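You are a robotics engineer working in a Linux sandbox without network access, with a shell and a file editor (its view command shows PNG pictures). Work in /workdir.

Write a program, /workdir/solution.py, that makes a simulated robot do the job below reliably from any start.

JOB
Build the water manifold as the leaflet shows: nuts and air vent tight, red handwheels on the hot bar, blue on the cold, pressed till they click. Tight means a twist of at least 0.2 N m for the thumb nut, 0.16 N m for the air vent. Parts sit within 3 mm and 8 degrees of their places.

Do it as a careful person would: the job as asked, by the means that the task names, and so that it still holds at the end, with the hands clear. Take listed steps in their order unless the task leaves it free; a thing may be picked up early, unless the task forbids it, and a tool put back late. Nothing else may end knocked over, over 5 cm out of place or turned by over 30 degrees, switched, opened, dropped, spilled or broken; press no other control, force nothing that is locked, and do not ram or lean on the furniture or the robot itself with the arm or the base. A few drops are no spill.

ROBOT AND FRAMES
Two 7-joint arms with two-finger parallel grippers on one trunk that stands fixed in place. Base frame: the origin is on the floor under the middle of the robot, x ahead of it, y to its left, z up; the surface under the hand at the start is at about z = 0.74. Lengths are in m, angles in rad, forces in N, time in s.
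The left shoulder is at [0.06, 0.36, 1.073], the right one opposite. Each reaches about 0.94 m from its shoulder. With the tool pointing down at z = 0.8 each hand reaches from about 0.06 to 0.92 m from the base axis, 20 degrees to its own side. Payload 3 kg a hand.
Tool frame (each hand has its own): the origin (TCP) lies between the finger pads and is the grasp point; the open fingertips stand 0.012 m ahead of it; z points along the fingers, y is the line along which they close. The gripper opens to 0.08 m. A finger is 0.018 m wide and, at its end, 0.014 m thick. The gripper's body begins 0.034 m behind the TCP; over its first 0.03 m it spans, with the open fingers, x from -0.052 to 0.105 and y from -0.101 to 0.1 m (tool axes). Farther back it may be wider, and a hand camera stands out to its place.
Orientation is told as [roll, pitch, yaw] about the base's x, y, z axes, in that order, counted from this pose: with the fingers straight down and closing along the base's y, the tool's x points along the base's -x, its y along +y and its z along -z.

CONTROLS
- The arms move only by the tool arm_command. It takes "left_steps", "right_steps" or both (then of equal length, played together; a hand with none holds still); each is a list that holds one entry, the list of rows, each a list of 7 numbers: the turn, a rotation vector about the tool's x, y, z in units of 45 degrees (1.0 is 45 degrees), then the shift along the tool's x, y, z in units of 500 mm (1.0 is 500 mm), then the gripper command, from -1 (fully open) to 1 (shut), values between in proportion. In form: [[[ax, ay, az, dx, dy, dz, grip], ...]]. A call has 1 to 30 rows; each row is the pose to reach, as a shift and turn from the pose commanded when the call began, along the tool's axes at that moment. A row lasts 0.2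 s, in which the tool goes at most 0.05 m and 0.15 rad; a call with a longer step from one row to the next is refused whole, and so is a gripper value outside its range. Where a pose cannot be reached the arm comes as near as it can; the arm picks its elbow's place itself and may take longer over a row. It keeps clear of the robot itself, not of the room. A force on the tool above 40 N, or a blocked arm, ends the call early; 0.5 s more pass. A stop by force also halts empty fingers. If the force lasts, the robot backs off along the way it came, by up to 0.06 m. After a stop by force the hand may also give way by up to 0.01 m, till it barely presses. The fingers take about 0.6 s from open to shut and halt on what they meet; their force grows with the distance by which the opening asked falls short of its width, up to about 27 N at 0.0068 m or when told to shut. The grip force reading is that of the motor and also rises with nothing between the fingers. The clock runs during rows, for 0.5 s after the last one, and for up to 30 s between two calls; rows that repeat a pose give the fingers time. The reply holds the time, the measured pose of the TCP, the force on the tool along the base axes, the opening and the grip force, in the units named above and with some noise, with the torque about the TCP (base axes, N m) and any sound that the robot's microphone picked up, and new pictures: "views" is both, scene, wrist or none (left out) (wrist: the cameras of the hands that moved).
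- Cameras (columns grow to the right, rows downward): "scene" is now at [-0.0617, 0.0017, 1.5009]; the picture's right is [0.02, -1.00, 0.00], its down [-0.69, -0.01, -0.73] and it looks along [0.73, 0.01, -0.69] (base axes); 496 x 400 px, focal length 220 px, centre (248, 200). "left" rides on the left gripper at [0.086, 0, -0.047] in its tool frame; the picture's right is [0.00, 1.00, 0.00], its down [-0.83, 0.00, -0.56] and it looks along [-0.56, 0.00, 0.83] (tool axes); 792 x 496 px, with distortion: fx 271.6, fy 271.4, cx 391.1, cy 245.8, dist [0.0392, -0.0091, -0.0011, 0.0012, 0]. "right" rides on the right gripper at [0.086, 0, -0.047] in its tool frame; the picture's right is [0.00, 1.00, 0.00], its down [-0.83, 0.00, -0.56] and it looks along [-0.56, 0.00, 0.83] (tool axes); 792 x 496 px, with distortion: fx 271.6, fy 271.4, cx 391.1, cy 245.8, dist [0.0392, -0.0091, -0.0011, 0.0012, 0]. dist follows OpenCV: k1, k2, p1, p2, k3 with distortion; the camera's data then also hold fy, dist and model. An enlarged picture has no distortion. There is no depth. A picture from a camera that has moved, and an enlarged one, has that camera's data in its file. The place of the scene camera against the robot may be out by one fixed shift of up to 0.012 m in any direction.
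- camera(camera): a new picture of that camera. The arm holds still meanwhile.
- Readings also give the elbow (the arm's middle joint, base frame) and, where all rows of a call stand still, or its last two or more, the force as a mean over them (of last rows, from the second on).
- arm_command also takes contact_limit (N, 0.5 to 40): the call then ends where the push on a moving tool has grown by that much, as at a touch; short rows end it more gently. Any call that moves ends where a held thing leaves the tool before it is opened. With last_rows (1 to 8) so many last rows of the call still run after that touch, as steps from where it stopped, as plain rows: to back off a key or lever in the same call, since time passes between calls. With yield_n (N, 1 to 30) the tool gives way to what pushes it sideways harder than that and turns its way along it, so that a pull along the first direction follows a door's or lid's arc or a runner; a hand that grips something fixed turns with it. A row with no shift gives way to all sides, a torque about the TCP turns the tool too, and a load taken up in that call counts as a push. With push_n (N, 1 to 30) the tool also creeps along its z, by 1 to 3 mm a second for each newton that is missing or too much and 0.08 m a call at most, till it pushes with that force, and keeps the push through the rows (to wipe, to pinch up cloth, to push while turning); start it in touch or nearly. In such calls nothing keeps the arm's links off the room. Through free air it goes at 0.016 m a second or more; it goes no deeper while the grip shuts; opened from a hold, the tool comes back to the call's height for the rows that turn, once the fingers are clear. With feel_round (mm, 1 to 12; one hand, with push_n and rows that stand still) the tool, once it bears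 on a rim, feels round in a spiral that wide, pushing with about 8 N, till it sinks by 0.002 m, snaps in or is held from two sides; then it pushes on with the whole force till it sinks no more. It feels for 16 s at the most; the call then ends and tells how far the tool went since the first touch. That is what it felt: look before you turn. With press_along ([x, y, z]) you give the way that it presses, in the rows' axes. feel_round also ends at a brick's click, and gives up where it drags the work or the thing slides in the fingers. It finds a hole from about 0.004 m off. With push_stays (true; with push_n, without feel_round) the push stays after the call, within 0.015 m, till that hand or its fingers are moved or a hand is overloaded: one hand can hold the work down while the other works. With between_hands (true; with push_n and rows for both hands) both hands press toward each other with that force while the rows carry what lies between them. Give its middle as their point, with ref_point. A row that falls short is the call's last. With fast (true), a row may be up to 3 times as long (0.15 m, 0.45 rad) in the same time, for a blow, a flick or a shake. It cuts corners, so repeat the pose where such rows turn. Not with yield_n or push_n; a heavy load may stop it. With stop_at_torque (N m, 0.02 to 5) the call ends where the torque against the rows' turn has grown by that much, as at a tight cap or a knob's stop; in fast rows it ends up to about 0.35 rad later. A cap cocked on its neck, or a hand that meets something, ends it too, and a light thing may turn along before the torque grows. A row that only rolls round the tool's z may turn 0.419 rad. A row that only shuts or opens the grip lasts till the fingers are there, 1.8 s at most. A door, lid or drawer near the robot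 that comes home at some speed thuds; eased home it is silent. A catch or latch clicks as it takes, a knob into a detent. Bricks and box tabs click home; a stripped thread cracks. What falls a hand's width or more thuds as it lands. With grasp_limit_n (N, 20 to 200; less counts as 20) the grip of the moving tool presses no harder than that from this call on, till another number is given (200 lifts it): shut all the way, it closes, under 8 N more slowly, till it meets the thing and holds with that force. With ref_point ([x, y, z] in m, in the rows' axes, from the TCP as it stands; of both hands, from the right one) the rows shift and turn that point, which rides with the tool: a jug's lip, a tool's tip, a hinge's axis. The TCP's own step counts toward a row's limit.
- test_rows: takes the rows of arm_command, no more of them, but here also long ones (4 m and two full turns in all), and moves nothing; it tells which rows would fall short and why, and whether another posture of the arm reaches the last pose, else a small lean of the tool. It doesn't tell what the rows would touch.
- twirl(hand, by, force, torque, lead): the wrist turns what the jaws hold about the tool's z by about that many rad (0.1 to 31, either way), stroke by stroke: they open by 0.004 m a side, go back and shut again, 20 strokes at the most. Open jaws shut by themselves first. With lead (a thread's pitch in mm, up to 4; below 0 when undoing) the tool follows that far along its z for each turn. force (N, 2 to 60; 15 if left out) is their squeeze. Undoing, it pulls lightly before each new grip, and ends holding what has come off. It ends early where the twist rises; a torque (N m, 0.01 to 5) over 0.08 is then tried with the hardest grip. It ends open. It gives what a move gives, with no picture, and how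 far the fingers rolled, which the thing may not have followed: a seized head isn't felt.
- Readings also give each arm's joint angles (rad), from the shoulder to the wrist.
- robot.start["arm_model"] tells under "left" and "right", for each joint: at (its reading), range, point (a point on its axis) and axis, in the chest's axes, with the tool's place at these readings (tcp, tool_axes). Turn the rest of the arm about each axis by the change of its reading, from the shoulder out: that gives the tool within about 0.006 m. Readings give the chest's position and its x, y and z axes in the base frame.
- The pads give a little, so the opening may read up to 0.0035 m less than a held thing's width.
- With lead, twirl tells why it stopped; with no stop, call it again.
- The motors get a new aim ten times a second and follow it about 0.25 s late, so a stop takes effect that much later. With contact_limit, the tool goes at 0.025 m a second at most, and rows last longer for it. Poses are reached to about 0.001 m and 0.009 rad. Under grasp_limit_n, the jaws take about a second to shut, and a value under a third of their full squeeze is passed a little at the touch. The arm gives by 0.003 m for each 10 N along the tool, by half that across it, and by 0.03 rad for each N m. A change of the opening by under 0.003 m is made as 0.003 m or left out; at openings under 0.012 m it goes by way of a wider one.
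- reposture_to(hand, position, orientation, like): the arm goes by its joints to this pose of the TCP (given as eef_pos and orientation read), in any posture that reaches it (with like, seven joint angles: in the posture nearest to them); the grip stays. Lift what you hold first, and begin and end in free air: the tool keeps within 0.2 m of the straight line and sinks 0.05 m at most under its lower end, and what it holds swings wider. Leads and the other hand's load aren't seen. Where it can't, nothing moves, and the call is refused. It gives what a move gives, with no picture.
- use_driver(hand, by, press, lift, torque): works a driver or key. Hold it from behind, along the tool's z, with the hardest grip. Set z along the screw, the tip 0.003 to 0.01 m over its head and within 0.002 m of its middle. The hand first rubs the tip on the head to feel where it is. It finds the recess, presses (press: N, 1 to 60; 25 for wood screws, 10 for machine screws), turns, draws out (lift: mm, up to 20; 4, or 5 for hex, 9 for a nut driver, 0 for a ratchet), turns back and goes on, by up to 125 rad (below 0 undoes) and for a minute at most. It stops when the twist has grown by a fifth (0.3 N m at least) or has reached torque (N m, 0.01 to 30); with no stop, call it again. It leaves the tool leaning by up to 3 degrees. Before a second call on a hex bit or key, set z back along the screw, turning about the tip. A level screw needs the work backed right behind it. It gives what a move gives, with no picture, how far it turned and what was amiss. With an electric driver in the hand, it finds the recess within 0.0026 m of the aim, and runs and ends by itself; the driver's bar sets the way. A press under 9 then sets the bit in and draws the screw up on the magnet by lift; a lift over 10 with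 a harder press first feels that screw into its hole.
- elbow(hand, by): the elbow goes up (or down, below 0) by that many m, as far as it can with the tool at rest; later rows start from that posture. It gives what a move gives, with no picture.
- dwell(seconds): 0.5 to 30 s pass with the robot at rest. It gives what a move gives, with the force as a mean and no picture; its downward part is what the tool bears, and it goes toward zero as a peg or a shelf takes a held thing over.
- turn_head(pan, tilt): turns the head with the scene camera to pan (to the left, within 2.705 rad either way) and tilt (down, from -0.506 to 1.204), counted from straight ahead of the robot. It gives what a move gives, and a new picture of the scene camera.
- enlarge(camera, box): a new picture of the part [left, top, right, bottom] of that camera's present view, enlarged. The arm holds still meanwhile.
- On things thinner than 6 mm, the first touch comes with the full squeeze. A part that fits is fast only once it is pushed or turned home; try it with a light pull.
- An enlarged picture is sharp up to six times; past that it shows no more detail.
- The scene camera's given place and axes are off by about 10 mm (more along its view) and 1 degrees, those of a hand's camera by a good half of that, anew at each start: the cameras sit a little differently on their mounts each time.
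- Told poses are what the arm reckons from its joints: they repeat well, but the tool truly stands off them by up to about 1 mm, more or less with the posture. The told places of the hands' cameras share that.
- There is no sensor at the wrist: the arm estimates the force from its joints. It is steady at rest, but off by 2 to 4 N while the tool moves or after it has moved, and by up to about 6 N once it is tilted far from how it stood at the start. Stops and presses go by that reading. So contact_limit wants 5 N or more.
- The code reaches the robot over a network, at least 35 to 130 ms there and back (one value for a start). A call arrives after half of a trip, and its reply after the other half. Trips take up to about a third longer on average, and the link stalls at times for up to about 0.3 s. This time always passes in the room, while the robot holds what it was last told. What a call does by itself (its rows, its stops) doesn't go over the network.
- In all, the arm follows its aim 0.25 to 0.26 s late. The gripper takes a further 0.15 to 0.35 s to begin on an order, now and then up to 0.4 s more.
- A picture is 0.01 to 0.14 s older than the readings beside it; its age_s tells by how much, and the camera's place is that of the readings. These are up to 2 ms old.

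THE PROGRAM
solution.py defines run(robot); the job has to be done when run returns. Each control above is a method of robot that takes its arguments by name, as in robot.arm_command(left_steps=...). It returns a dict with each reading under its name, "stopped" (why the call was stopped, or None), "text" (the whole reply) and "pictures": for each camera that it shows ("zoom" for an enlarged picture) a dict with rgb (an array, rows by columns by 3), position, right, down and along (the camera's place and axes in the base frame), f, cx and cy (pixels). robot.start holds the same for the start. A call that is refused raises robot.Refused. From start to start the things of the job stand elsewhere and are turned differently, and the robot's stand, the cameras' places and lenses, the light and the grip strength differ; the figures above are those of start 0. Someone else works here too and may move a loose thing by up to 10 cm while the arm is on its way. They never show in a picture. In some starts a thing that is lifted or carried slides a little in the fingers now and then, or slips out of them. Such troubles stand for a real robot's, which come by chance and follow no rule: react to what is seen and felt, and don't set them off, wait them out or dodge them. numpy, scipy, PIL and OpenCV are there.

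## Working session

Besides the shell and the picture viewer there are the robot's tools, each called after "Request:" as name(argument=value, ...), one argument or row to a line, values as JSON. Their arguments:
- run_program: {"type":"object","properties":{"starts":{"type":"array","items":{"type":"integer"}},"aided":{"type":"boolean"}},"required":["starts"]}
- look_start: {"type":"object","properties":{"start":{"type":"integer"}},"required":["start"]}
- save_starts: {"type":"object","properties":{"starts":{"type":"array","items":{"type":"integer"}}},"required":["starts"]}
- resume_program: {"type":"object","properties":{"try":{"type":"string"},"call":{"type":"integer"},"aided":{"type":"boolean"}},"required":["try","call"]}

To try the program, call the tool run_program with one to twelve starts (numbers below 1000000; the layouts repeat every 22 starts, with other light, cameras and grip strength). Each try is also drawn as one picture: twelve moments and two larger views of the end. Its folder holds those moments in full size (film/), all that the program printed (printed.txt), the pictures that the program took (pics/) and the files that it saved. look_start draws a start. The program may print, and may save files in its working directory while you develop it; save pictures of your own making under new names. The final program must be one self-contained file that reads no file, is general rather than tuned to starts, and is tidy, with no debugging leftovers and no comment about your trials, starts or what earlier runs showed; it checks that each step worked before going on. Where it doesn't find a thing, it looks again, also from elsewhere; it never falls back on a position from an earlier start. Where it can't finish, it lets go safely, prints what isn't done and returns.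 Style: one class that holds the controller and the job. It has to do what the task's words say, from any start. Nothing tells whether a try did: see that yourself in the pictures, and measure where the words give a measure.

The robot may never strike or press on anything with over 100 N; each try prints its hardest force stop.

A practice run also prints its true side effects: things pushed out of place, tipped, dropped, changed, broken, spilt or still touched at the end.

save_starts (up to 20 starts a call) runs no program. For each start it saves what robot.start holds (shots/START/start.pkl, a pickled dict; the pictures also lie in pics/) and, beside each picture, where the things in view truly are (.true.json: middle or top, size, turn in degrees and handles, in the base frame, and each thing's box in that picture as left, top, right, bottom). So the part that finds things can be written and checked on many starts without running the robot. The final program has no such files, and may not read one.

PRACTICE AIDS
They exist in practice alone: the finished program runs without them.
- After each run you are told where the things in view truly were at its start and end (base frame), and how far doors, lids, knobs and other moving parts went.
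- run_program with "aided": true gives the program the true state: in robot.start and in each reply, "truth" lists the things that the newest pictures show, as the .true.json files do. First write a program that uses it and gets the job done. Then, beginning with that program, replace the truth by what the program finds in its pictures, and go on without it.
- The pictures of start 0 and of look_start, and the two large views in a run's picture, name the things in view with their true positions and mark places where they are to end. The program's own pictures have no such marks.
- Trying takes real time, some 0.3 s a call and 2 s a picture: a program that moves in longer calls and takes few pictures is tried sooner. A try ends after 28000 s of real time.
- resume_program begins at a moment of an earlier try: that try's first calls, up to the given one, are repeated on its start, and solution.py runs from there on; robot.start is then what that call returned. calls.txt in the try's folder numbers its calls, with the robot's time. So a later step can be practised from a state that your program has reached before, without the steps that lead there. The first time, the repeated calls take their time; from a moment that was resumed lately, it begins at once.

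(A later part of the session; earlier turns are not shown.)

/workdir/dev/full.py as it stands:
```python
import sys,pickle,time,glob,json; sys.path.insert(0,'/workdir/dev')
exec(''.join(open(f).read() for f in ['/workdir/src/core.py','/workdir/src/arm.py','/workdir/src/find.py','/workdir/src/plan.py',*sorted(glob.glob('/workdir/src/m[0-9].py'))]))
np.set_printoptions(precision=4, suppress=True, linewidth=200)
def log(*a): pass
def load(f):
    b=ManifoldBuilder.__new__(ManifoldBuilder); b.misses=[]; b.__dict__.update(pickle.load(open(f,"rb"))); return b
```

```bash
cd /workdir && ls && ls dev src runs | tail -120 && wc -l src/*.py
```

```text
dev
ls_starts.py
mk.py
pics
runs
shots
solution.py
src
start0
v
008_start5
009_start18
010_start0
010_start18
010_start2
010_start5
011_start2
012_start2
013_start2
014_start2
015_start2
016_start2
017_start2
018_start2
019_start2
020_start0
020_start18
020_start5
021_start0
021_start1
021_start10
021_start11
021_start12
021_start3
021_start4
021_start5
021_start6
021_start7
021_start8
021_start9
022_start13
022_start14
022_start3
022_start5
022_start8
023_start3
023_start4
023_start5
023_start8
024_start1
024_start10
024_start15
024_start6
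025_start100
025_start101
025_start102
025_start103
025_start104
025_start105
025_start106
025_start107
025_start108
025_start109
025_start110
025_start111
026_start12
026_start13
026_start16
026_start17
026_start19
026_start2
026_start7
026_start9
027_start2
028_start2
029_start14
029_start2
030_start0
030_start1
030_start10
030_start3
030_start4
030_start5
030_start6
030_start7
030_start8
030_start9
031_start7
032_start112
032_start113
032_start114
032_start115
032_start116
032_start117
032_start118
032_start119
032_start120
032_start121
032_start122
032_start123
033_start3
033_start7
034_start0
034_start12
034_start14
034_start16
034_start19
034_start5
034_start6
034_start9
035_start0
035_start11
035_start13
035_start17
035_start2
035_start20
035_start5
035_start8
036_start5

src:
arm.py
core.py
debug.py
find.py
m1.py
m2.py
m3.py
m4.py
plan.py
  101 src/arm.py
  347 src/core.py
   80 src/debug.py
  328 src/find.py
  202 src/m1.py
  120 src/m2.py
  125 src/m3.py
  219 src/m4.py
  238 src/plan.py
 1760 total
```

```bash
cd /workdir && cat mk.py dev/d_all.py && diff -r dev/src_v3d src | head -300
```

```text
"""python3 mk.py final | python3 mk.py dev DRIVER.py [STATE.pkl]"""
import sys, glob, base64
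text = ''.join(open(f).read() for f in ['src/core.py', 'src/arm.py', 'src/find.py', 'src/plan.py', *sorted(glob.glob('src/m[0-9].py'))])
if sys.argv[1] != 'final':
    state = base64.b64encode(open(sys.argv[3], 'rb').read()) if len(sys.argv) > 3 else None
    text += f'\nSTATE = {state!r}\n' + open('src/debug.py').read() + open(sys.argv[2]).read()
compile(text, 'solution.py', 'exec')
open('solution.py', 'w').write(text)
def run(robot):
    b = begin(robot)
    try:
        if STATE:
            for job in TASKS[len(b.done):]: b.attempt(b.install, job)
            b.withdraw()
        else:
            b.build()
    except Exception:
        snap(b, 'crash'); print(traceback.format_exc()[-700:])
diff -r dev/src_v3d/debug.py src/debug.py
77c77,78
<     except RuntimeError as e:
---
>     except Exception as e:
>         if not isinstance(e, RuntimeError): log('CRASH', traceback.format_exc()[-900:].replace('\n', ' / '))
diff -r dev/src_v3d/find.py src/find.py
27,28c27,30
< PAINT = {"hot bar": ("reddish", BANDS), "cold bar": ("bluish", BANDS),
<          "red wheel": ("red", ring(8, 11)), "blue wheel": ("blue", ring(8, 11))}
---
> BAND_FACES = np.array([(BANDS - 16 * Z) @ turn(step * np.pi / 2 * X) + 16 * Z for step in range(4)]).reshape(8, -1, 3)
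> WHEEL_HALVES = ring(8, 11).reshape(2, -1, 3)
> PAINT = {"hot bar": ("reddish", BAND_FACES), "cold bar": ("bluish", BAND_FACES),
>          "red wheel": ("red", WHEEL_HALVES), "blue wheel": ("blue", WHEEL_HALVES)}
32a35,39
> # Shifts and turns that leave a long part looking much the same.
> VARIANTS = [*((0.008 * step * X, turn(end * Z)) for step in range(-9, 10) for end in (0, np.pi)),
>             *((0 * X, turn(end * Z) @ turn(step * np.pi / 2 * X)) for step in (1, 2, 3) for end in (0, np.pi)),
>             *((0.007 * step * way, UPRIGHT) for step in (-2, -1, 1, 2) for way in (Y, Z)),
>             *((0 * X, turn(step * way)) for step in (-2, -1, 1, 2) for way in (0.25 * X, 0.06 * Y, 0.05 * Z))]
50c57
<     """Whether a thing shows the colour that tells it from its like, on one half at least."""
---
>     """Whether a thing shows the colour that tells it from its like, on one of its patches at least."""
53,54c60,61
<     colour, spots = PAINT[kind]
<     tint = sample(view.tint, project(view, carry(pose, spots * MM)).reshape(2, -1, 2)) - view.white
---
>     colour, patches = PAINT[kind]
>     tint = sample(view.tint, project(view, carry(pose, patches * MM))) - view.white
205a213
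>     heart = middle_of(kind, frame()) if kind in ROUND else SHAPES[kind].solids[0].mean(0)
208,209c216,217
<         middle = middle_of(kind, near)
<         pose = frame(middle - middle_of(kind, frame(axes=axes)), axes)
---
>         middle = carry(near, heart)
>         pose = frame(middle - axes @ heart, axes)
223,226c231,235
<     if kind not in ROUND:
<         shifted = [spun(trials[0][0], end * Z) @ frame(0.008 * step * X)
<                    for end in (0, np.pi) for step in range(-9, 10)]
<         trials = ranked(trials + [trial(pose[:3, :3], pose, aslant) for pose in shifted])
---
>     for _ in range(0 if kind in ROUND else 6):
>         best, support = trials[0]
>         trials = ranked(trials + [trial(best[:3, :3] @ axes, best @ frame(shift), aslant) for shift, axes in VARIANTS])
>         if trials[0][1] < support + 0.02:
>             break
diff -r dev/src_v3d/m1.py src/m1.py
134c134
<         """Makes room for this hand."""
---
>         """Makes room for this hand, and sets its shoulder straight where that has wound up."""
135a136,140
>         if abs(self.state[f"{hand}_joint angles"][2]) > 1.2:
>             self.park(hand)
>             self.call("reposture_to", hand=hand, position=list(self.state[f"{hand}_eef_pos"]),
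>                       orientation=list(self.state[f"{hand}_orientation"]),
>                       like=list(self.robot.start[f"{hand}_joint angles"]))
diff -r dev/src_v3d/m3.py src/m3.py
66,68c66,69
<     def ease_off(self, hand):
<         """Takes the load off a hand that is pressing down."""
<         self.move(hand, raised(self.tool(hand), max(self.state[f"{hand}_force"][2], 0) * 0.5 * MM), step=0.004)
---
>     def ease_off(self, hand, sideways=(0, 0)):
>         """Takes the load off a hand that is pressing down, and pulling sideways by so much."""
>         back = np.r_[np.negative(sideways), max(self.state[f"{hand}_force"][2], 0) * 0.5 * MM]
>         self.move(hand, frame(back) @ self.tool(hand), step=0.004)
diff -r dev/src_v3d/m4.py src/m4.py
17,18c17,19
<     def push(self, hand, home, force, until=lambda: False):
<         """Pushes straight down in short steps, each of which takes out the arm's sideways give."""
---
>     def push(self, hand, home, force, until):
>         """Pushes straight down in short steps that take out the arm's sideways give; gives the height left."""
>         sideways = np.zeros(2)
23c24,27
<         return self.tool(hand)[2, 3] - home[2, 3]
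---
>             sideways += (home - self.tool(hand))[:2, 3]
>         left = self.tool(hand)[2, 3] - home[2, 3]
>         self.ease_off(hand, sideways)
>         return left
68c72,73
<         self.ease_off(hand)
---
>         else:
>             self.ease_off(hand)
112d116
<         self.ease_off(hand)
176c180
<             except RuntimeError as trouble:
---
>             except Exception as trouble:
198c202
<             except RuntimeError as trouble:
---
>             except Exception as trouble:
209c213
<         except RuntimeError as trouble:
---
>         except Exception as trouble:
diff -r dev/src_v3d/plan.py src/plan.py
203c203,204
<         second = [station(end[:3, 3] + 0.055 * turn(step * np.pi / 4 * Z) @ board[:3, 0]) for step in range(8)]
---
>         second = [station(end[:3, 3] + way * turn(step * np.pi / 4 * Z) @ board[:3, 0])
>                   for way, stride in ((0.055, 1), (0.11, 2), (0.17, 2)) for step in range(0, 8, stride)]
213c214,215
<     return 1 + 9 * np.exp(-np.linalg.norm(outside.clip(0), axis=1) / 0.035) + 6 * (places[:, 0] < 0.6)
---
>     rolling_off = (6 if kind in ("nut", "clamp") else 20) * np.exp((FRONT + 0.04 - places[:, 0]).clip(max=0) / 0.03)
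>     return 1 + np.maximum(9 * np.exp(-np.linalg.norm(outside.clip(0), axis=1) / 0.035), rolling_off)
```

```bash
cd /workdir && python3 mk.py dev dev/d_all.py && grep -n "FRONT" src/*.py | head && OMP_NUM_THREADS=1 timeout 300 python3 dev/t_plan.py runs/032_start112/state_*hot_bar.pkl | tail -30
```

```text
src/find.py:5:TABLE, FRONT = 0.74, 0.55  # the height of the table's top and the place of its near edge
src/find.py:170:                      if support > 0.6 and has_paint(view, kind, pose) and pose[0, 3] > FRONT + 0.015]
src/plan.py:212:        return (1 + 20 * np.exp((FRONT - places[:, 0]) / 0.04)) * np.exp((places[:, 2] - TABLE) / 0.03)
src/plan.py:214:    rolling_off = (6 if kind in ("nut", "clamp") else 20) * np.exp((FRONT + 0.04 - places[:, 0]).clip(max=0) / 0.03)
032_start112 20    hot bar left grip 1 tilt 0.0 0.0 cost 4.9 [0.751  0.2895]  0.0
   left nut right grip 0 tilt 0.0 0.0 cost 1.0 [ 0.618  -0.2132] ('->', array([ 0.616, -0.2  ]), array([0., 0., 1.])) 8.6
   middle cold insert left grip 1 tilt 0.15 0.15 cost 0.5 [0.8528 0.42  ]  0.0
   right cold insert left grip 1 tilt 0.15 0.15 cost 0.4 [0.8532 0.4699]  0.0
   left red handwheel right grip 2 tilt 0.3 0.3 cost 0.7 [ 0.7592 -0.3307]  0.1
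   middle red handwheel right grip 1 tilt 0.15 0.15 cost 0.6 [ 0.8136 -0.2644]  0.1
   right red handwheel right grip 2 tilt 0.3 0.3 cost 1.1 [ 0.876  -0.2652]  0.0
legs 20 t 1.2 spare 0.002 top [np.float64(0.818), np.float64(0.824)] 0.878
```

```bash
cd /workdir && cat src/plan.py
```

```text
# ---------------------------------------------------------------- room to move

BOARD_X = 0.70  # how far out both hands work with ease
RELIEF_SIZE = (330, FLOOR_PLAN.shape[1])


def cells(points):
    places = np.rint((points[:, :2] - FLOOR_PLAN[0, 0, :2]) / CELL).astype(np.int32)
    return places.clip(0, np.array(RELIEF_SIZE, np.int32) - 1)


def widened(heights, margin):
    size = 2 * round(margin / CELL) + 1
    return cv2.dilate(heights, cv2.getStructuringElement(cv2.MORPH_ELLIPSE, (size, size)))


def relief(things):
    """The height of the highest thing over each cell of the table."""
    heights = np.full(RELIEF_SIZE, TABLE, np.float32)
    solids = [carry(each.pose, solid) for each in things for solid in SHAPES[each.kind].solids]
    for solid in sorted(solids, key=lambda solid: solid[:, 2].max()):
        cv2.fillConvexPoly(heights, cv2.convexHull(cells(solid)[:, ::-1].copy()), float(solid[:, 2].max()))
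    return widened(heights, CELL)


def headroom(heights, points):
    return np.min(points[:, 2] - heights[tuple(cells(points).T)])


@functools.lru_cache
def hand_points(opening):
    points = skin(PALM.solids + fingers_shape(opening).solids, 6 * MM)
    return points[points[:, 2] > -0.08]


@functools.lru_cache
def part_points(kind):
    return skin(SHAPES[kind].solids, 12 * MM)


def free_spots(kind, axes, heights, near):
    """Poses on the table with room for a part that is turned in one of these ways, nearest first."""
    crowded = widened(heights, 0.015 if kind in ROUND else 0.006)
    front = 0.6 if kind in ROUND else 0.56
    places = FLOOR_PLAN[50:180:8, 130:630:8].reshape(-1, 3) + TABLE * Z
    poses = [resting(kind, way, np.zeros(3)) for way in axes]
    for place in places[np.linalg.norm(places - near, axis=1).argsort()]:
        for pose in poses:
            area = carry(pose, part_points(kind)) + place
            if crowded[tuple(cells(area).T)].max() < TABLE + MM and front < area[:, 0].min() < area[:, 0].max() < 0.97:
                yield frame(place) @ pose


# ---------------------------------------------------------------- grips

def grips(height, short, width, opening, pitches=(0,), x=0, axes=UPRIGHT):
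    """Ways to hold a part at a point on it (mm), with the tool pitched about the line along which the fingers close.

    The TCP stays short of that point, the more so where the corners of the fingertips lead."""
    return [SimpleNamespace(widths=np.add(width, (-5, 2)) * MM, opening=opening * MM,
                            pose=frame(np.array([x, 0, height]) * MM, axes @ turn(way * Z) @ tool_axes(0, pitch))
                            @ frame(-(short + 3 * abs(np.sin(2 * pitch))) * MM * Z))
            for pitch in pitches for way in ((0, np.pi) if x else (0,))]


TILTS = (0, 0.15, 0.3, 0.45, 0.6, 0.72)
ALL_ROUND = sorted(np.arange(-19, 21) * np.pi / 20, key=abs)
BAR = (grips(15.5, 6.5, 32, 54, x=20.5) + grips(15.5, 6.5, 32, 43, TILTS[:2], x=20.5),
       grips(28, 8.5, 32, 46, TILTS[:3], x=17) + grips(16, 8, 32, 50, TILTS[:3], x=30, axes=TOPPLED.T)
       + [grip for way in (1, -1) for grip in grips(42, 3.5, 26.6, 37, ALL_ROUND[:21], axes=turn(way * np.pi / 2 * Z))])
HANDWHEEL = (grips(8.5, 6.5, 33, 47, TILTS[:4]) + grips(8.5, 6.5, 33, 40, TILTS[:4]),
             grips(8.5, 6.5, 33, 46, ALL_ROUND) + grips(7.5, 9.5, 33, 46, [0.78]) + grips(11, 8, 33, 40, TILTS))
# For each kind of part, the grips in which it can be fitted, and further ones that only serve to move or turn it.
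GRIPS = {
    "hot bar": BAR, "cold bar": BAR, "red wheel": HANDWHEEL, "blue wheel": HANDWHEEL,
    "clamp": (grips(12, 3.5, 24, 42, TILTS[:3]) + grips(12, 3.5, 24, 32),
              grips(15, 7, 24, 34, TILTS) + grips(12, 5, 24, 34, TILTS, x=30)),
    "nut": (grips(8.7, 5.8, 27, 42) + grips(8.7, 5.8, 27, 34), grips(6.9, 8.2, 27, 40, ALL_ROUND)),
    "vent": (grips(26, 6, 28, 44) + grips(26, 6, 28, 36), grips(31, 5, 28, 41, ALL_ROUND)),
    "insert": (grips(19.5, 8, 22.6, 35, TILTS[:4]),
               grips(19.5, 8, 22.6, 35, TILTS[4:]) + grips(19.5, 5, 22.6, 35, ALL_ROUND)
               + grips(37, 3.5, 8, 24, (0, -0.3, -0.52, -0.62, -0.72, -0.8))),
}
# A part that is being turned over may be let go with a lean from which it rights itself.
LEANS = {"insert": (0, 0.08, 0.15, 0.24), "vent": (0, 0.08, 0.16, 0.3), "nut": (0, 0.15, 0.32, 0.42),
         "red wheel": (0, 0.15, 0.32, 0.42), "blue wheel": (0, 0.15, 0.32, 0.42),
         "hot bar": (0, 0.3), "cold bar": (0, 0.3), "clamp": (0,)}
SPINS = [frame(axes=turn(step * np.pi / 12 * Z)) for step in range(24)]


def grasp(hand, kind, pose, grip, heights, lean=0.0):
    """The best tool pose that holds a part in this grip, in reach and clear of other things, or None.

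    The part may be spun in any way that leaves it the same, and it is leant over by the given angle."""
    options, leaning = [], frame(axes=turn(lean * grip.pose[:3, 1]))
    for spin in SPINS if kind in ROUND else SPINS[::12 if kind == "clamp" else 24]:
        part = pose @ spin @ leaning
        tool = part @ grip.pose
        if tool[2, 2] > -0.69 or abs(tool[2, 1]) > 0.3 or spare_reach(hand, tool) < 0:
            continue
        if lean:
            tool = raised(tool, (footing(kind, pose) - footing(kind, part))[2])
        points = carry(tool, hand_points(grip.opening))
        if headroom(heights, points) > 1.5 * MM:
            tight = min(headroom(heights, points + 4 * MM * way) for way in (X, -X, Y, -Y)) < MM
            cost = abs(roll(hand, tool) - 0.3) + 10 * tight + 20 * abs(tool[2, 1]) + 3 * (1 + tool[2, 2]) + 30 * lean
            options.append(SimpleNamespace(tool=tool, cost=cost))
    return min(options, key=lambda option: option.cost, default=None)


def amended(record, **changes):
    return SimpleNamespace(**{**vars(record), **changes})


def takes(part, ways, heights):
    """The hands and grips with which a part can be taken up, the best first."""
    hands = sorted(SIDE, key=lambda hand: -SIDE[hand] * part.pose[1, 3])
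    for (rank, grip), hand in itertools.product(enumerate(ways), hands):
        start = grasp(hand, part.kind, part.pose, grip, heights)
        if start and not any(np.allclose(grip.pose, failed.pose, atol=MM) for failed in part.failed_grips):
            yield SimpleNamespace(part=part, hand=hand, grip=grip, start=start.tool, lean=0.0,
                                  cost=start.cost + 0.2 * rank)


def route(starts, goal, heights):
    """The first of these takes that also suits the goal, with the tool's pose there, or None."""
    for take in starts:
        end = grasp(take.hand, take.part.kind, goal, take.grip, heights, take.lean)
        if end:
            return amended(take, cost=take.cost + end.cost, end=end.tool, goal=goal)
    return None


def routes_to_table(starts, heights, lying=False):
    """Routes on which a part comes to rest on a free spot of the table nearby."""
    kind, pose = starts[0].part.kind, starts[0].part.pose
    near, bare = footing(kind, pose), relief([])
    if kind in ROUND:
        near[0] = BOARD_X
        ways = [turn(angle * Z) @ LYING for angle in (np.pi, 2.4, -2.4, 0)] if lying else [UPRIGHT]
    elif lying:
        ways = [turn(step * np.pi / 2 * Z) @ TOPPLED for step in range(4)]
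    else:
        ways = [turn(angle * Z) for angle in (heading(pose[:3, 0]), 0, np.pi / 2)]
    samples = {hand: [resting(kind, way, np.array([x, 0.3 * side, TABLE])) for way in ways for x in (0.55, 0.75)]
               for hand, side in SIDE.items()}
    starts, others = [], starts
    for lean in LEANS[kind]:
        fits = [any(grasp(take.hand, kind, spot, take.grip, bare, lean) for spot in samples[take.hand])
                for take in others]
        starts += [amended(take, lean=lean) for take in itertools.compress(others, fits)]
        others = [take for take, fitting in zip(others, fits) if not fitting]
    spots = itertools.islice(free_spots(kind, ways, heights, near), 300 if starts else 0)
    return filter(None, (route(starts, spot, heights) for spot in spots))


def first_leg(part, seat, now, later, stops):
    """The first leg of a part's way to its seat, with so many stops on the table, or None.

    now and later are the heights of the other things at this leg's start and for all that follows."""
    fitting, spare = GRIPS[part.kind]
    if not stops:
        return route(takes(part, fitting, later), seat, later)
    starts = list(takes(part, fitting + spare, now))
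    options = []
    for leg in routes_to_table(starts, later, lying=stops > 1) if starts else ():
        onward = first_leg(thing(part.kind, leg.goal), seat, later, later, stops - 1)
        if onward:
            leg.cost += onward.cost + 5 * gap(part.pose, leg.goal)
            options.append(leg)
        if len(options) == (10 if stops == 1 else 1):
            break
    return min(options, key=lambda leg: leg.cost, default=None)


def scoop(part, heights):
    """A route that takes a fallen part out of a tight place into the open, gripped whichever way the hand fits."""
    foot, size = footing(part.kind, part.pose), extent(part.kind) / MM
    height = (middle_of(part.kind, part.pose) - foot)[2] / MM
    ways = grips(height, max(8, 15 - height), (10, size + 4), size + 12, sorted(np.arange(-4, 11) * 0.075, key=abs))
    starts = list(takes(amended(part, pose=frame(foot)), ways, heights))
    crowded = np.maximum(heights, widened(np.where(heights > TABLE + 0.03, heights, 0), 0.08))
    legs = itertools.islice(routes_to_table(starts, crowded), 30) if starts else ()
    leg = min(legs, key=lambda leg: leg.cost, default=None)
    return leg and amended(leg, part=part)


def detours(kind, start, end, board):
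    """Ways to carry a part, as lists of stations: small parts go round the manifold, bars come in along their seat.

    A bar may first be drawn back, for room to turn in."""
    def station(place):
        return frame((*place[:2], start[2, 3]), end[:3, :3])

    if kind.endswith("bar"):
        first = [frame(-way * X) @ start for way in (0.03, 0.06, 0.09, 0.12)]
        second = [station(end[:3, 3] + board[:3, :3] @ (x, y, 0))
                  for x in (-0.26, -0.2, 0.2, 0.26) for y in (-0.025, 0, 0.025)]
    else:
        first = map(station, carry(board, oblong((-190, 220), (-120, 120), 0) * MM))
        second = [station(end[:3, 3] + way * turn(step * np.pi / 4 * Z) @ board[:3, 0])
                  for way, stride in ((0.055, 1), (0.11, 2), (0.17, 2)) for step in range(0, 8, stride)]
    return [[stop for stop in stops if stop is not None] + [station(end[:3, 3])]
            for stops in itertools.product([None, *first], [None, *second])]


def fall_risk(kind, places, board):
    """How bad it would be if a part fell at each of these places: at the edge, from high up, into the manifold."""
    if kind.endswith("bar"):
        return (1 + 20 * np.exp((FRONT - places[:, 0]) / 0.04)) * np.exp((places[:, 2] - TABLE) / 0.03)
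    outside = np.abs(carry(inverse(board), places)[:, :2] - (0.016, 0)) - (0.15, 0.05)
    rolling_off = (6 if kind in ("nut", "clamp") else 20) * np.exp((FRONT + 0.04 - places[:, 0]).clip(max=0) / 0.03)
    return 1 + np.maximum(9 * np.exp(-np.linalg.norm(outside.clip(0), axis=1) / 0.035), rolling_off)


def carry_path(leg, start, end, heights, board):
    """Tool poses that take the held part low over the table, on the way where a fall would do least harm."""
    hand, kind, load = leg.hand, leg.part.kind, carry(leg.hold, part_points(leg.part.kind))
    heights, points = widened(heights, 0.01), np.vstack([hand_points(0.035), load])
    options = []
    for stations in detours(kind, start, end, board):
        poses = [start]
        for station in stations:
            poses += path(hand, poses[-1], station, row_count(hand, poses[-1], station, 0.02))
        bottoms = np.array([carry(pose, load)[:, 2].min() for pose in poses]) - TABLE
        lifts = np.maximum([0.012 - headroom(heights, carry(pose, points)) for pose in poses], 0.025 - bottoms)
        lifts[[0, -1]] = np.maximum(lifts[[0, -1]], [0, end[2, 3] - start[2, 3]])
        lifts = np.minimum(np.maximum.accumulate(lifts), np.maximum.accumulate(lifts[::-1])[::-1])
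        apart = np.abs(np.subtract.outer(*[np.arange(len(lifts))] * 2))
        lifts = (lifts - 0.03 * np.maximum(apart - 1, 0)).max(1)
        poses = [raised(pose, lift) for pose, lift in zip(poses, lifts)]
        places = np.array([pose[:3, 3] for pose in (start, *poses)])
        harm = fall_risk(kind, places[1:], board) * (0.05 + bottoms + lifts)
        cost = harm @ np.linalg.norm(np.diff(places, axis=0), axis=1)
        options.append((cost + 100 * sum(max(0.002 - spare_reach(hand, pose), 0) for pose in poses[2:-2]), poses))
    return min(options, key=lambda option: option[0])[1]
```

```bash
cd /workdir && cat src/m4.py
```

```text
    # ------------------------------------------------------------ fitting

    def find_seat(self, job, leg):
        """Measures what is to take the part, and sets the leg's end right by it."""
        host = self.board @ job.host_pose
        if job.host == "board":
            self.take_turn(leg.hand)
            self.opening[leg.hand] = FULL_OPENING
            self.travel(leg.hand, raised(leg.end, 0.06))
            view = self.look(leg.hand, surroundings("board", host, 6 * MM))
            seen = self.confirm(view, "board", host, screens(self.assembly()[1:]))
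        else:
            seen = self.inspect(leg.hand, job.host, host, leg.end)
        leg.end, leg.goal = (seen @ inverse(host) @ pose for pose in (leg.end, leg.goal))

    def push(self, hand, home, force, until):
        """Pushes straight down in short steps that take out the arm's sideways give; gives the height left."""
        sideways = np.zeros(2)
        for _ in range(24):
            if until() or self.state[f"{hand}_force"][2] > force or self.tool(hand)[2, 3] < home[2, 3] - 3 * MM:
                break
            self.move(hand, at_height(home, self.tool(hand)[2, 3] - 2.5 * MM), step=1.3 * MM, rest=0)
            sideways += (home - self.tool(hand))[:2, 3]
        left = self.tool(hand)[2, 3] - home[2, 3]
        self.ease_off(hand, sideways)
        return left

    def jiggle(self, hand, sway):
        """Rubs the held part round on what it rests on, so that it can slip in."""
        here, narrow = self.tool(hand), self.held.part.kind not in ROUND
        ways = np.array([unit(here[:3, 0] * [1, 1, 0]), here[:3, 1] * (0.4 if narrow else 1)])
        shifts = [sway * min(k / 3, 1, (24 - k) / 3) * np.array([np.cos(0.6 * k), np.sin(0.6 * k)]) @ ways
                  for k in range(1, 25)]
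        self.play({hand: [frame(shift - 3 * MM * Z) @ here for shift in shifts]})

    def enter(self, job):
        """Lowers the held part until it has entered what takes it; gives the height left."""
        hand, (meets, rests) = self.held.hand, np.multiply(ENTRY[job.kind], MM)
        for sway in (0, 1.5 * MM, 2.5 * MM):
            if not self.check_hold():
                raise RuntimeError(f"the {job.kind} is not seen between the fingers")
            home = self.aim()
            if sway:
                self.jiggle(hand, sway)
                home[:2, 3] = self.tool(hand)[:2, 3]
            else:
                self.line_up(hand, raised(home, meets + 0.005))
            left = self.lower(hand, home)
            if not self.holds(self.held) or left < -3 * MM:
                raise RuntimeError(f"the {job.kind} has missed its seat")
            if left < rests:
                return left
        raise RuntimeError(f"the {job.kind} does not go in")

    def set_in(self, job):
        """Brings a part to its seat and enters it there."""
        leg = self.fetch(job)
        self.find_seat(job, leg)
        self.pick(leg)
        self.haul(ENTRY[job.kind][0] * MM + 0.008)
        self.clicked = False
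        leg.left = self.enter(job)
        hand, leg.home, self.entered = leg.hand, self.aim(), leg
        if job.kind in THREADS:
            self.held = None
            return
        if job.kind == "insert":
            self.push(hand, leg.home, 13, lambda: self.tool(hand)[2, 3] - leg.home[2, 3] < 9 * MM)
        elif job.kind in ROUND:
            self.push(hand, leg.home, 20, lambda: self.clicked)
        else:
            self.ease_off(hand)
        self.release()

    def screw_tight(self, kind):
        leg, hand, (lead, torque) = self.entered, self.entered.hand, THREADS[kind]
        if self.opening[hand]:
            self.take_turn(hand)
            self.opening[hand] = leg.grip.opening
            self.travel(hand, raised(leg.home, 0.035))
            self.lower(hand, raised(leg.home, leg.left + 0.004))
        for by in (31, 31, 31, 12, 12):
            reply = self.call("twirl", hand=hand, by=by, force=28, torque=torque, lead=lead)
            self.opening[hand] = self.width(hand)
            leg.left = max(leg.left - reply["fingers rolled"] / (2 * np.pi) * lead * MM, 0)
            if "rose to the torque" in reply["text"]:
                break
            self.move(hand, frame(leg.home[:3, 3] + leg.left * Z, self.tool(hand)[:3, :3]))
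        else:
            self.unwind(hand)
            raise RuntimeError(f"the {kind} does not come tight")
        self.call("twirl", hand=hand, by=1.5, force=28, torque=torque, lead=lead)
        self.unwind(hand)

    def unwind(self, hand):
        """Opens the jaws, rolls the wrist back from the end of its range and goes up."""
        self.set_jaws(hand, self.entered.grip.opening)
        way = -SIDE[hand] * np.sign(self.state[f"{hand}_joint angles"][6] + np.pi / 4)
        here = self.tool(hand)
        self.play({hand: [frame(here[:3, 3], turn(way * 0.12 * k * Z) @ here[:3, :3]) for k in range(1, 8)]})
        self.rise(hand)

    def press(self, kind, force):
        """Sets the fingertips on the entered part and presses with this force; gives its height over its seat."""
        hand, tips = self.entered.hand, self.entered.goal[:3, 3] + (FACES[kind] + 12) * MM * Z
        home = frame(tips, tool_axes(attitude(hand, self.entered.home)[1]))
        if spare_reach(hand, home) < 0:
            hand = max(SIDE, key=lambda hand: -gap(home, frame(shoulder(hand))))
            home = frame(tips, tool_axes(bearing(hand, tips) + 0.3 * SIDE[hand]))
        self.take_turn(hand)
        self.opening[hand] = 0.012
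        self.travel(hand, raised(home, 0.02))
        self.line_up(hand, raised(home, 0.02))
        self.lower(hand, home, 6)
        left = self.push(hand, home, force, lambda: self.clicked)
        self.rise(hand)
        return left

    def fasten(self, job):
        """Screws or presses the entered part home, and feels that it is there."""
        if job.kind in THREADS:
            self.screw_tight(job.kind)
            self.entered.left = self.press(job.kind, 0)
            if abs(self.entered.left) > 2.5 * MM:
                raise RuntimeError(f"the {job.kind} is not down on its seat")
        elif job.kind in FACES:
            for force in (27, 33):
                if self.clicked or abs(self.press(job.kind, force)) < (2 if job.kind == "insert" else 0.8) * MM:
                    return
            if not self.clicked:
                self.entered, self.last_place = None, self.entered.goal[:3, 3]
                raise RuntimeError(f"the {job.kind} does not go home")

    def install(self, job):
        if job is TASKS[0]:  # its nipple may be in the way of the hand that takes the cold bar
            self.fetch(TASKS[1], [thing(job.kind, self.board @ job.seat)])
        if not self.entered:
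            self.set_in(job)
        self.fasten(job)
        self.done.append(job)
        self.entered, self.last_place, self.misses = None, None, []

    # ------------------------------------------------------------ the whole job

    def let_go(self):
        """Gets both hands up and empty."""
        if leg := self.held:
            self.set_jaws(leg.hand, 0.0)
            if self.width(leg.hand) < 3 * MM:
                self.held, self.last_place = None, self.tool(leg.hand)[:3, 3]
            elif not self.holds(leg) and gap(self.tool(leg.hand), leg.start) < 0.01:
                self.lower(leg.hand, at_height(self.tool(leg.hand), leg.start[2, 3]), 6)
                self.release()
            else:
                self.put_aside()
        for hand in SIDE:
            if self.tool(hand)[2, 3] < TRAVEL - 0.005:
                self.set_jaws(hand, np.clip(self.width(hand) + 0.006, 0.012, FULL_OPENING))
                self.rise(hand)

    def put_aside(self):
        """Sets the held part down on a free spot, or else where it was taken from."""
        leg = self.held
        if not self.holds(leg):  # it hangs by its upper end
            leg.hold = frame(0.018 * Z) @ leg.hold
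        legs = (each for lying in (False, True) for each in routes_to_table([leg], self.heights(), lying))
        self.held = next(legs, amended(leg, end=leg.start, goal=leg.part.pose))
        self.set_down()

    def attempt(self, step, *arguments):
        """Carries out a step; where something goes wrong, takes stock and begins the step anew."""
        for tries in range(ATTEMPTS):
            try:
                if tries:
                    self.let_go()
                    self.loose = [each for each in self.loose if not each.fallen]
                    self.find_board()
                return step(*arguments)
            except Exception as trouble:
                print(f"Trouble: {trouble}.")
        raise RuntimeError("it keeps going wrong")

    def set_up(self):
        if max(carry(self.board, np.outer(list(STUDS.values()), X) * MM)[:, 0]) > BOARD_X + 0.015:
            self.draw_board(BOARD_X)
        else:
            self.find_board()
        if abs(self.board[0, 3] - BOARD_X) > 0.02:
            raise RuntimeError("the mounting board is not within easy reach")
        self.find_leaflet()
        for lookout in LOOKOUTS[:2]:
            self.survey(self.overview(*lookout))

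    def withdraw(self):
        for _ in range(ATTEMPTS):
            try:
                self.let_go()
                for hand in SIDE:
                    self.park(hand)
                return
            except Exception as trouble:
                print(f"Trouble: {trouble}.")

    def build(self):
        try:
            for hand in SIDE:
                self.calibrate(hand)
            self.attempt(self.set_up)
            for job in TASKS:
                self.attempt(self.install, job)
            print("The manifold is built.")
        except Exception as trouble:
            print(f"Stopped, since {trouble}. Not done: {', '.join(job.name for job in TASKS[len(self.done):])}.")
        self.withdraw()


def run(robot):
    ManifoldBuilder(robot).build()
```

View /workdir/v/a.png

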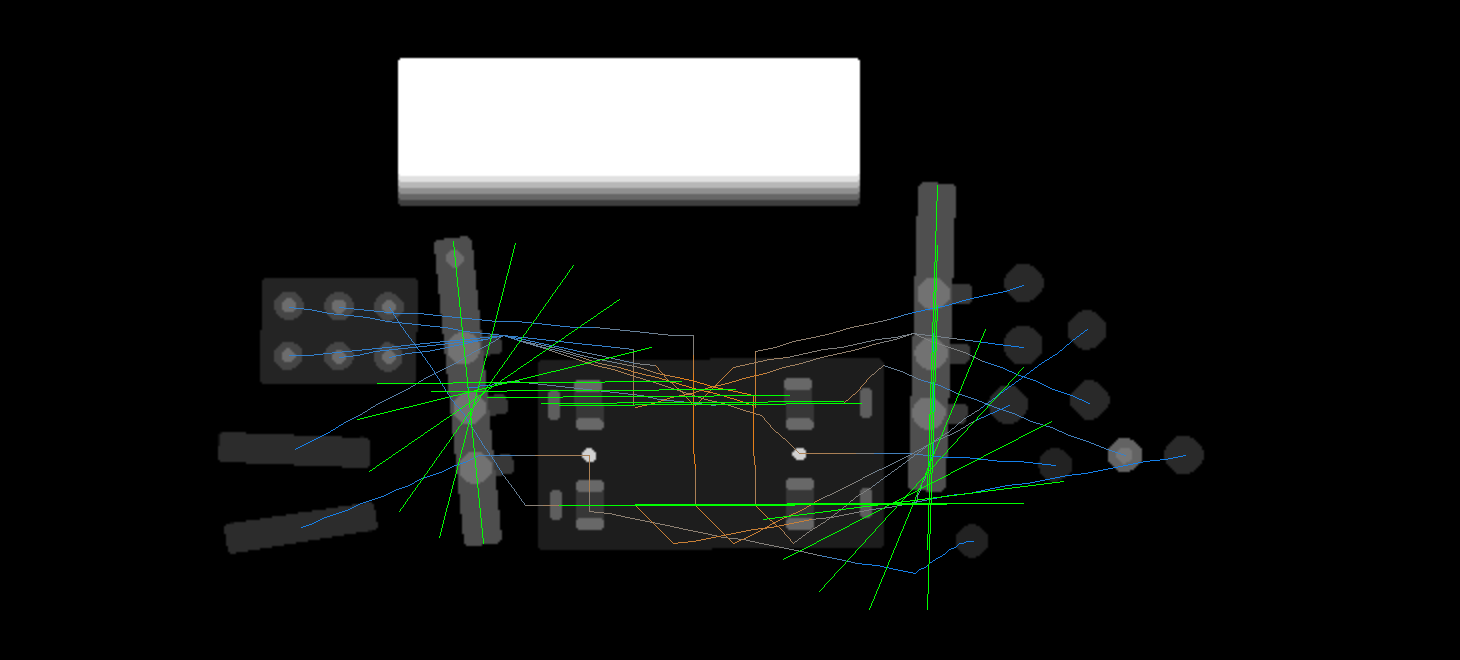

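Request:
run_program(
  starts=[124],
)

```text
start 124: the program ran to its end; ended at 1478 s after 648 calls; force stops 0; side effects: none; picture: runs/037_start124/film.png
truly, at the start (base frame, m): manifold mounting board middle [0.746, 0.057, 0.782], turned -80.0 degrees; hot manifold bar middle [0.739, 0.293, 0.763], turned -4.0 degrees; valve insert middle [0.783, 0.483, 0.763], turned -87.0 degrees; valve insert middle [0.785, 0.433, 0.763], turned -87.0 degrees; valve insert middle [0.787, 0.383, 0.763], turned -87.0 degrees; cold manifold bar middle [0.761, -0.175, 0.763], turned 2.0 degrees; valve insert middle [0.833, 0.485, 0.763], turned -87.0 degrees; valve insert middle [0.835, 0.435, 0.763], turned -87.0 degrees; valve insert middle [0.837, 0.385, 0.763], turned -87.0 degrees; clamp bar middle [0.714, 0.428, 0.749], turned 2.0 degrees; clamp bar middle [0.654, 0.419, 0.749], turned -6.0 degrees; red handwheel middle [0.838, -0.248, 0.748], turned -82.0 degrees; red handwheel middle [0.698, -0.361, 0.748], turned -67.0 degrees; red handwheel middle [0.912, -0.332, 0.748], turned -108.0 degrees; blue handwheel middle [0.757, -0.258, 0.748], turned -111.0 degrees; blue handwheel middle [0.802, -0.321, 0.748], turned -79.0 degrees
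truly, at the end (base frame, m): manifold mounting board middle [0.703, 0.051, 0.782], turned -88.0 degrees; hot manifold bar middle [0.744, 0.051, 0.787], turned -88.0 degrees; valve insert middle [0.755, 0.007, 0.817], turned -134.0 degrees; valve insert middle [0.753, 0.068, 0.817], turned -119.0 degrees; valve insert middle [0.751, 0.128, 0.817], turned -119.0 degrees; cold manifold bar middle [0.644, 0.048, 0.787], turned -88.0 degrees; valve insert middle [0.655, 0.005, 0.817], turned -133.0 degrees; valve insert middle [0.653, 0.065, 0.817], turned -133.0 degrees; valve insert middle [0.652, 0.125, 0.817], turned -118.0 degrees; clamp bar middle [0.706, -0.038, 0.797], turned -88.0 degrees; clamp bar middle [0.699, 0.172, 0.797], turned -89.0 degrees; red handwheel middle [0.753, 0.068, 0.836], turned -36.0 degrees; red handwheel middle [0.751, 0.128, 0.836], turned -35.0 degrees; red handwheel middle [0.754, 0.008, 0.836], turned -62.0 degrees; blue handwheel middle [0.651, 0.125, 0.836], turned -80.0 degrees; blue handwheel middle [0.655, 0.005, 0.836], turned -33.0 degrees
The manifold is built.
```

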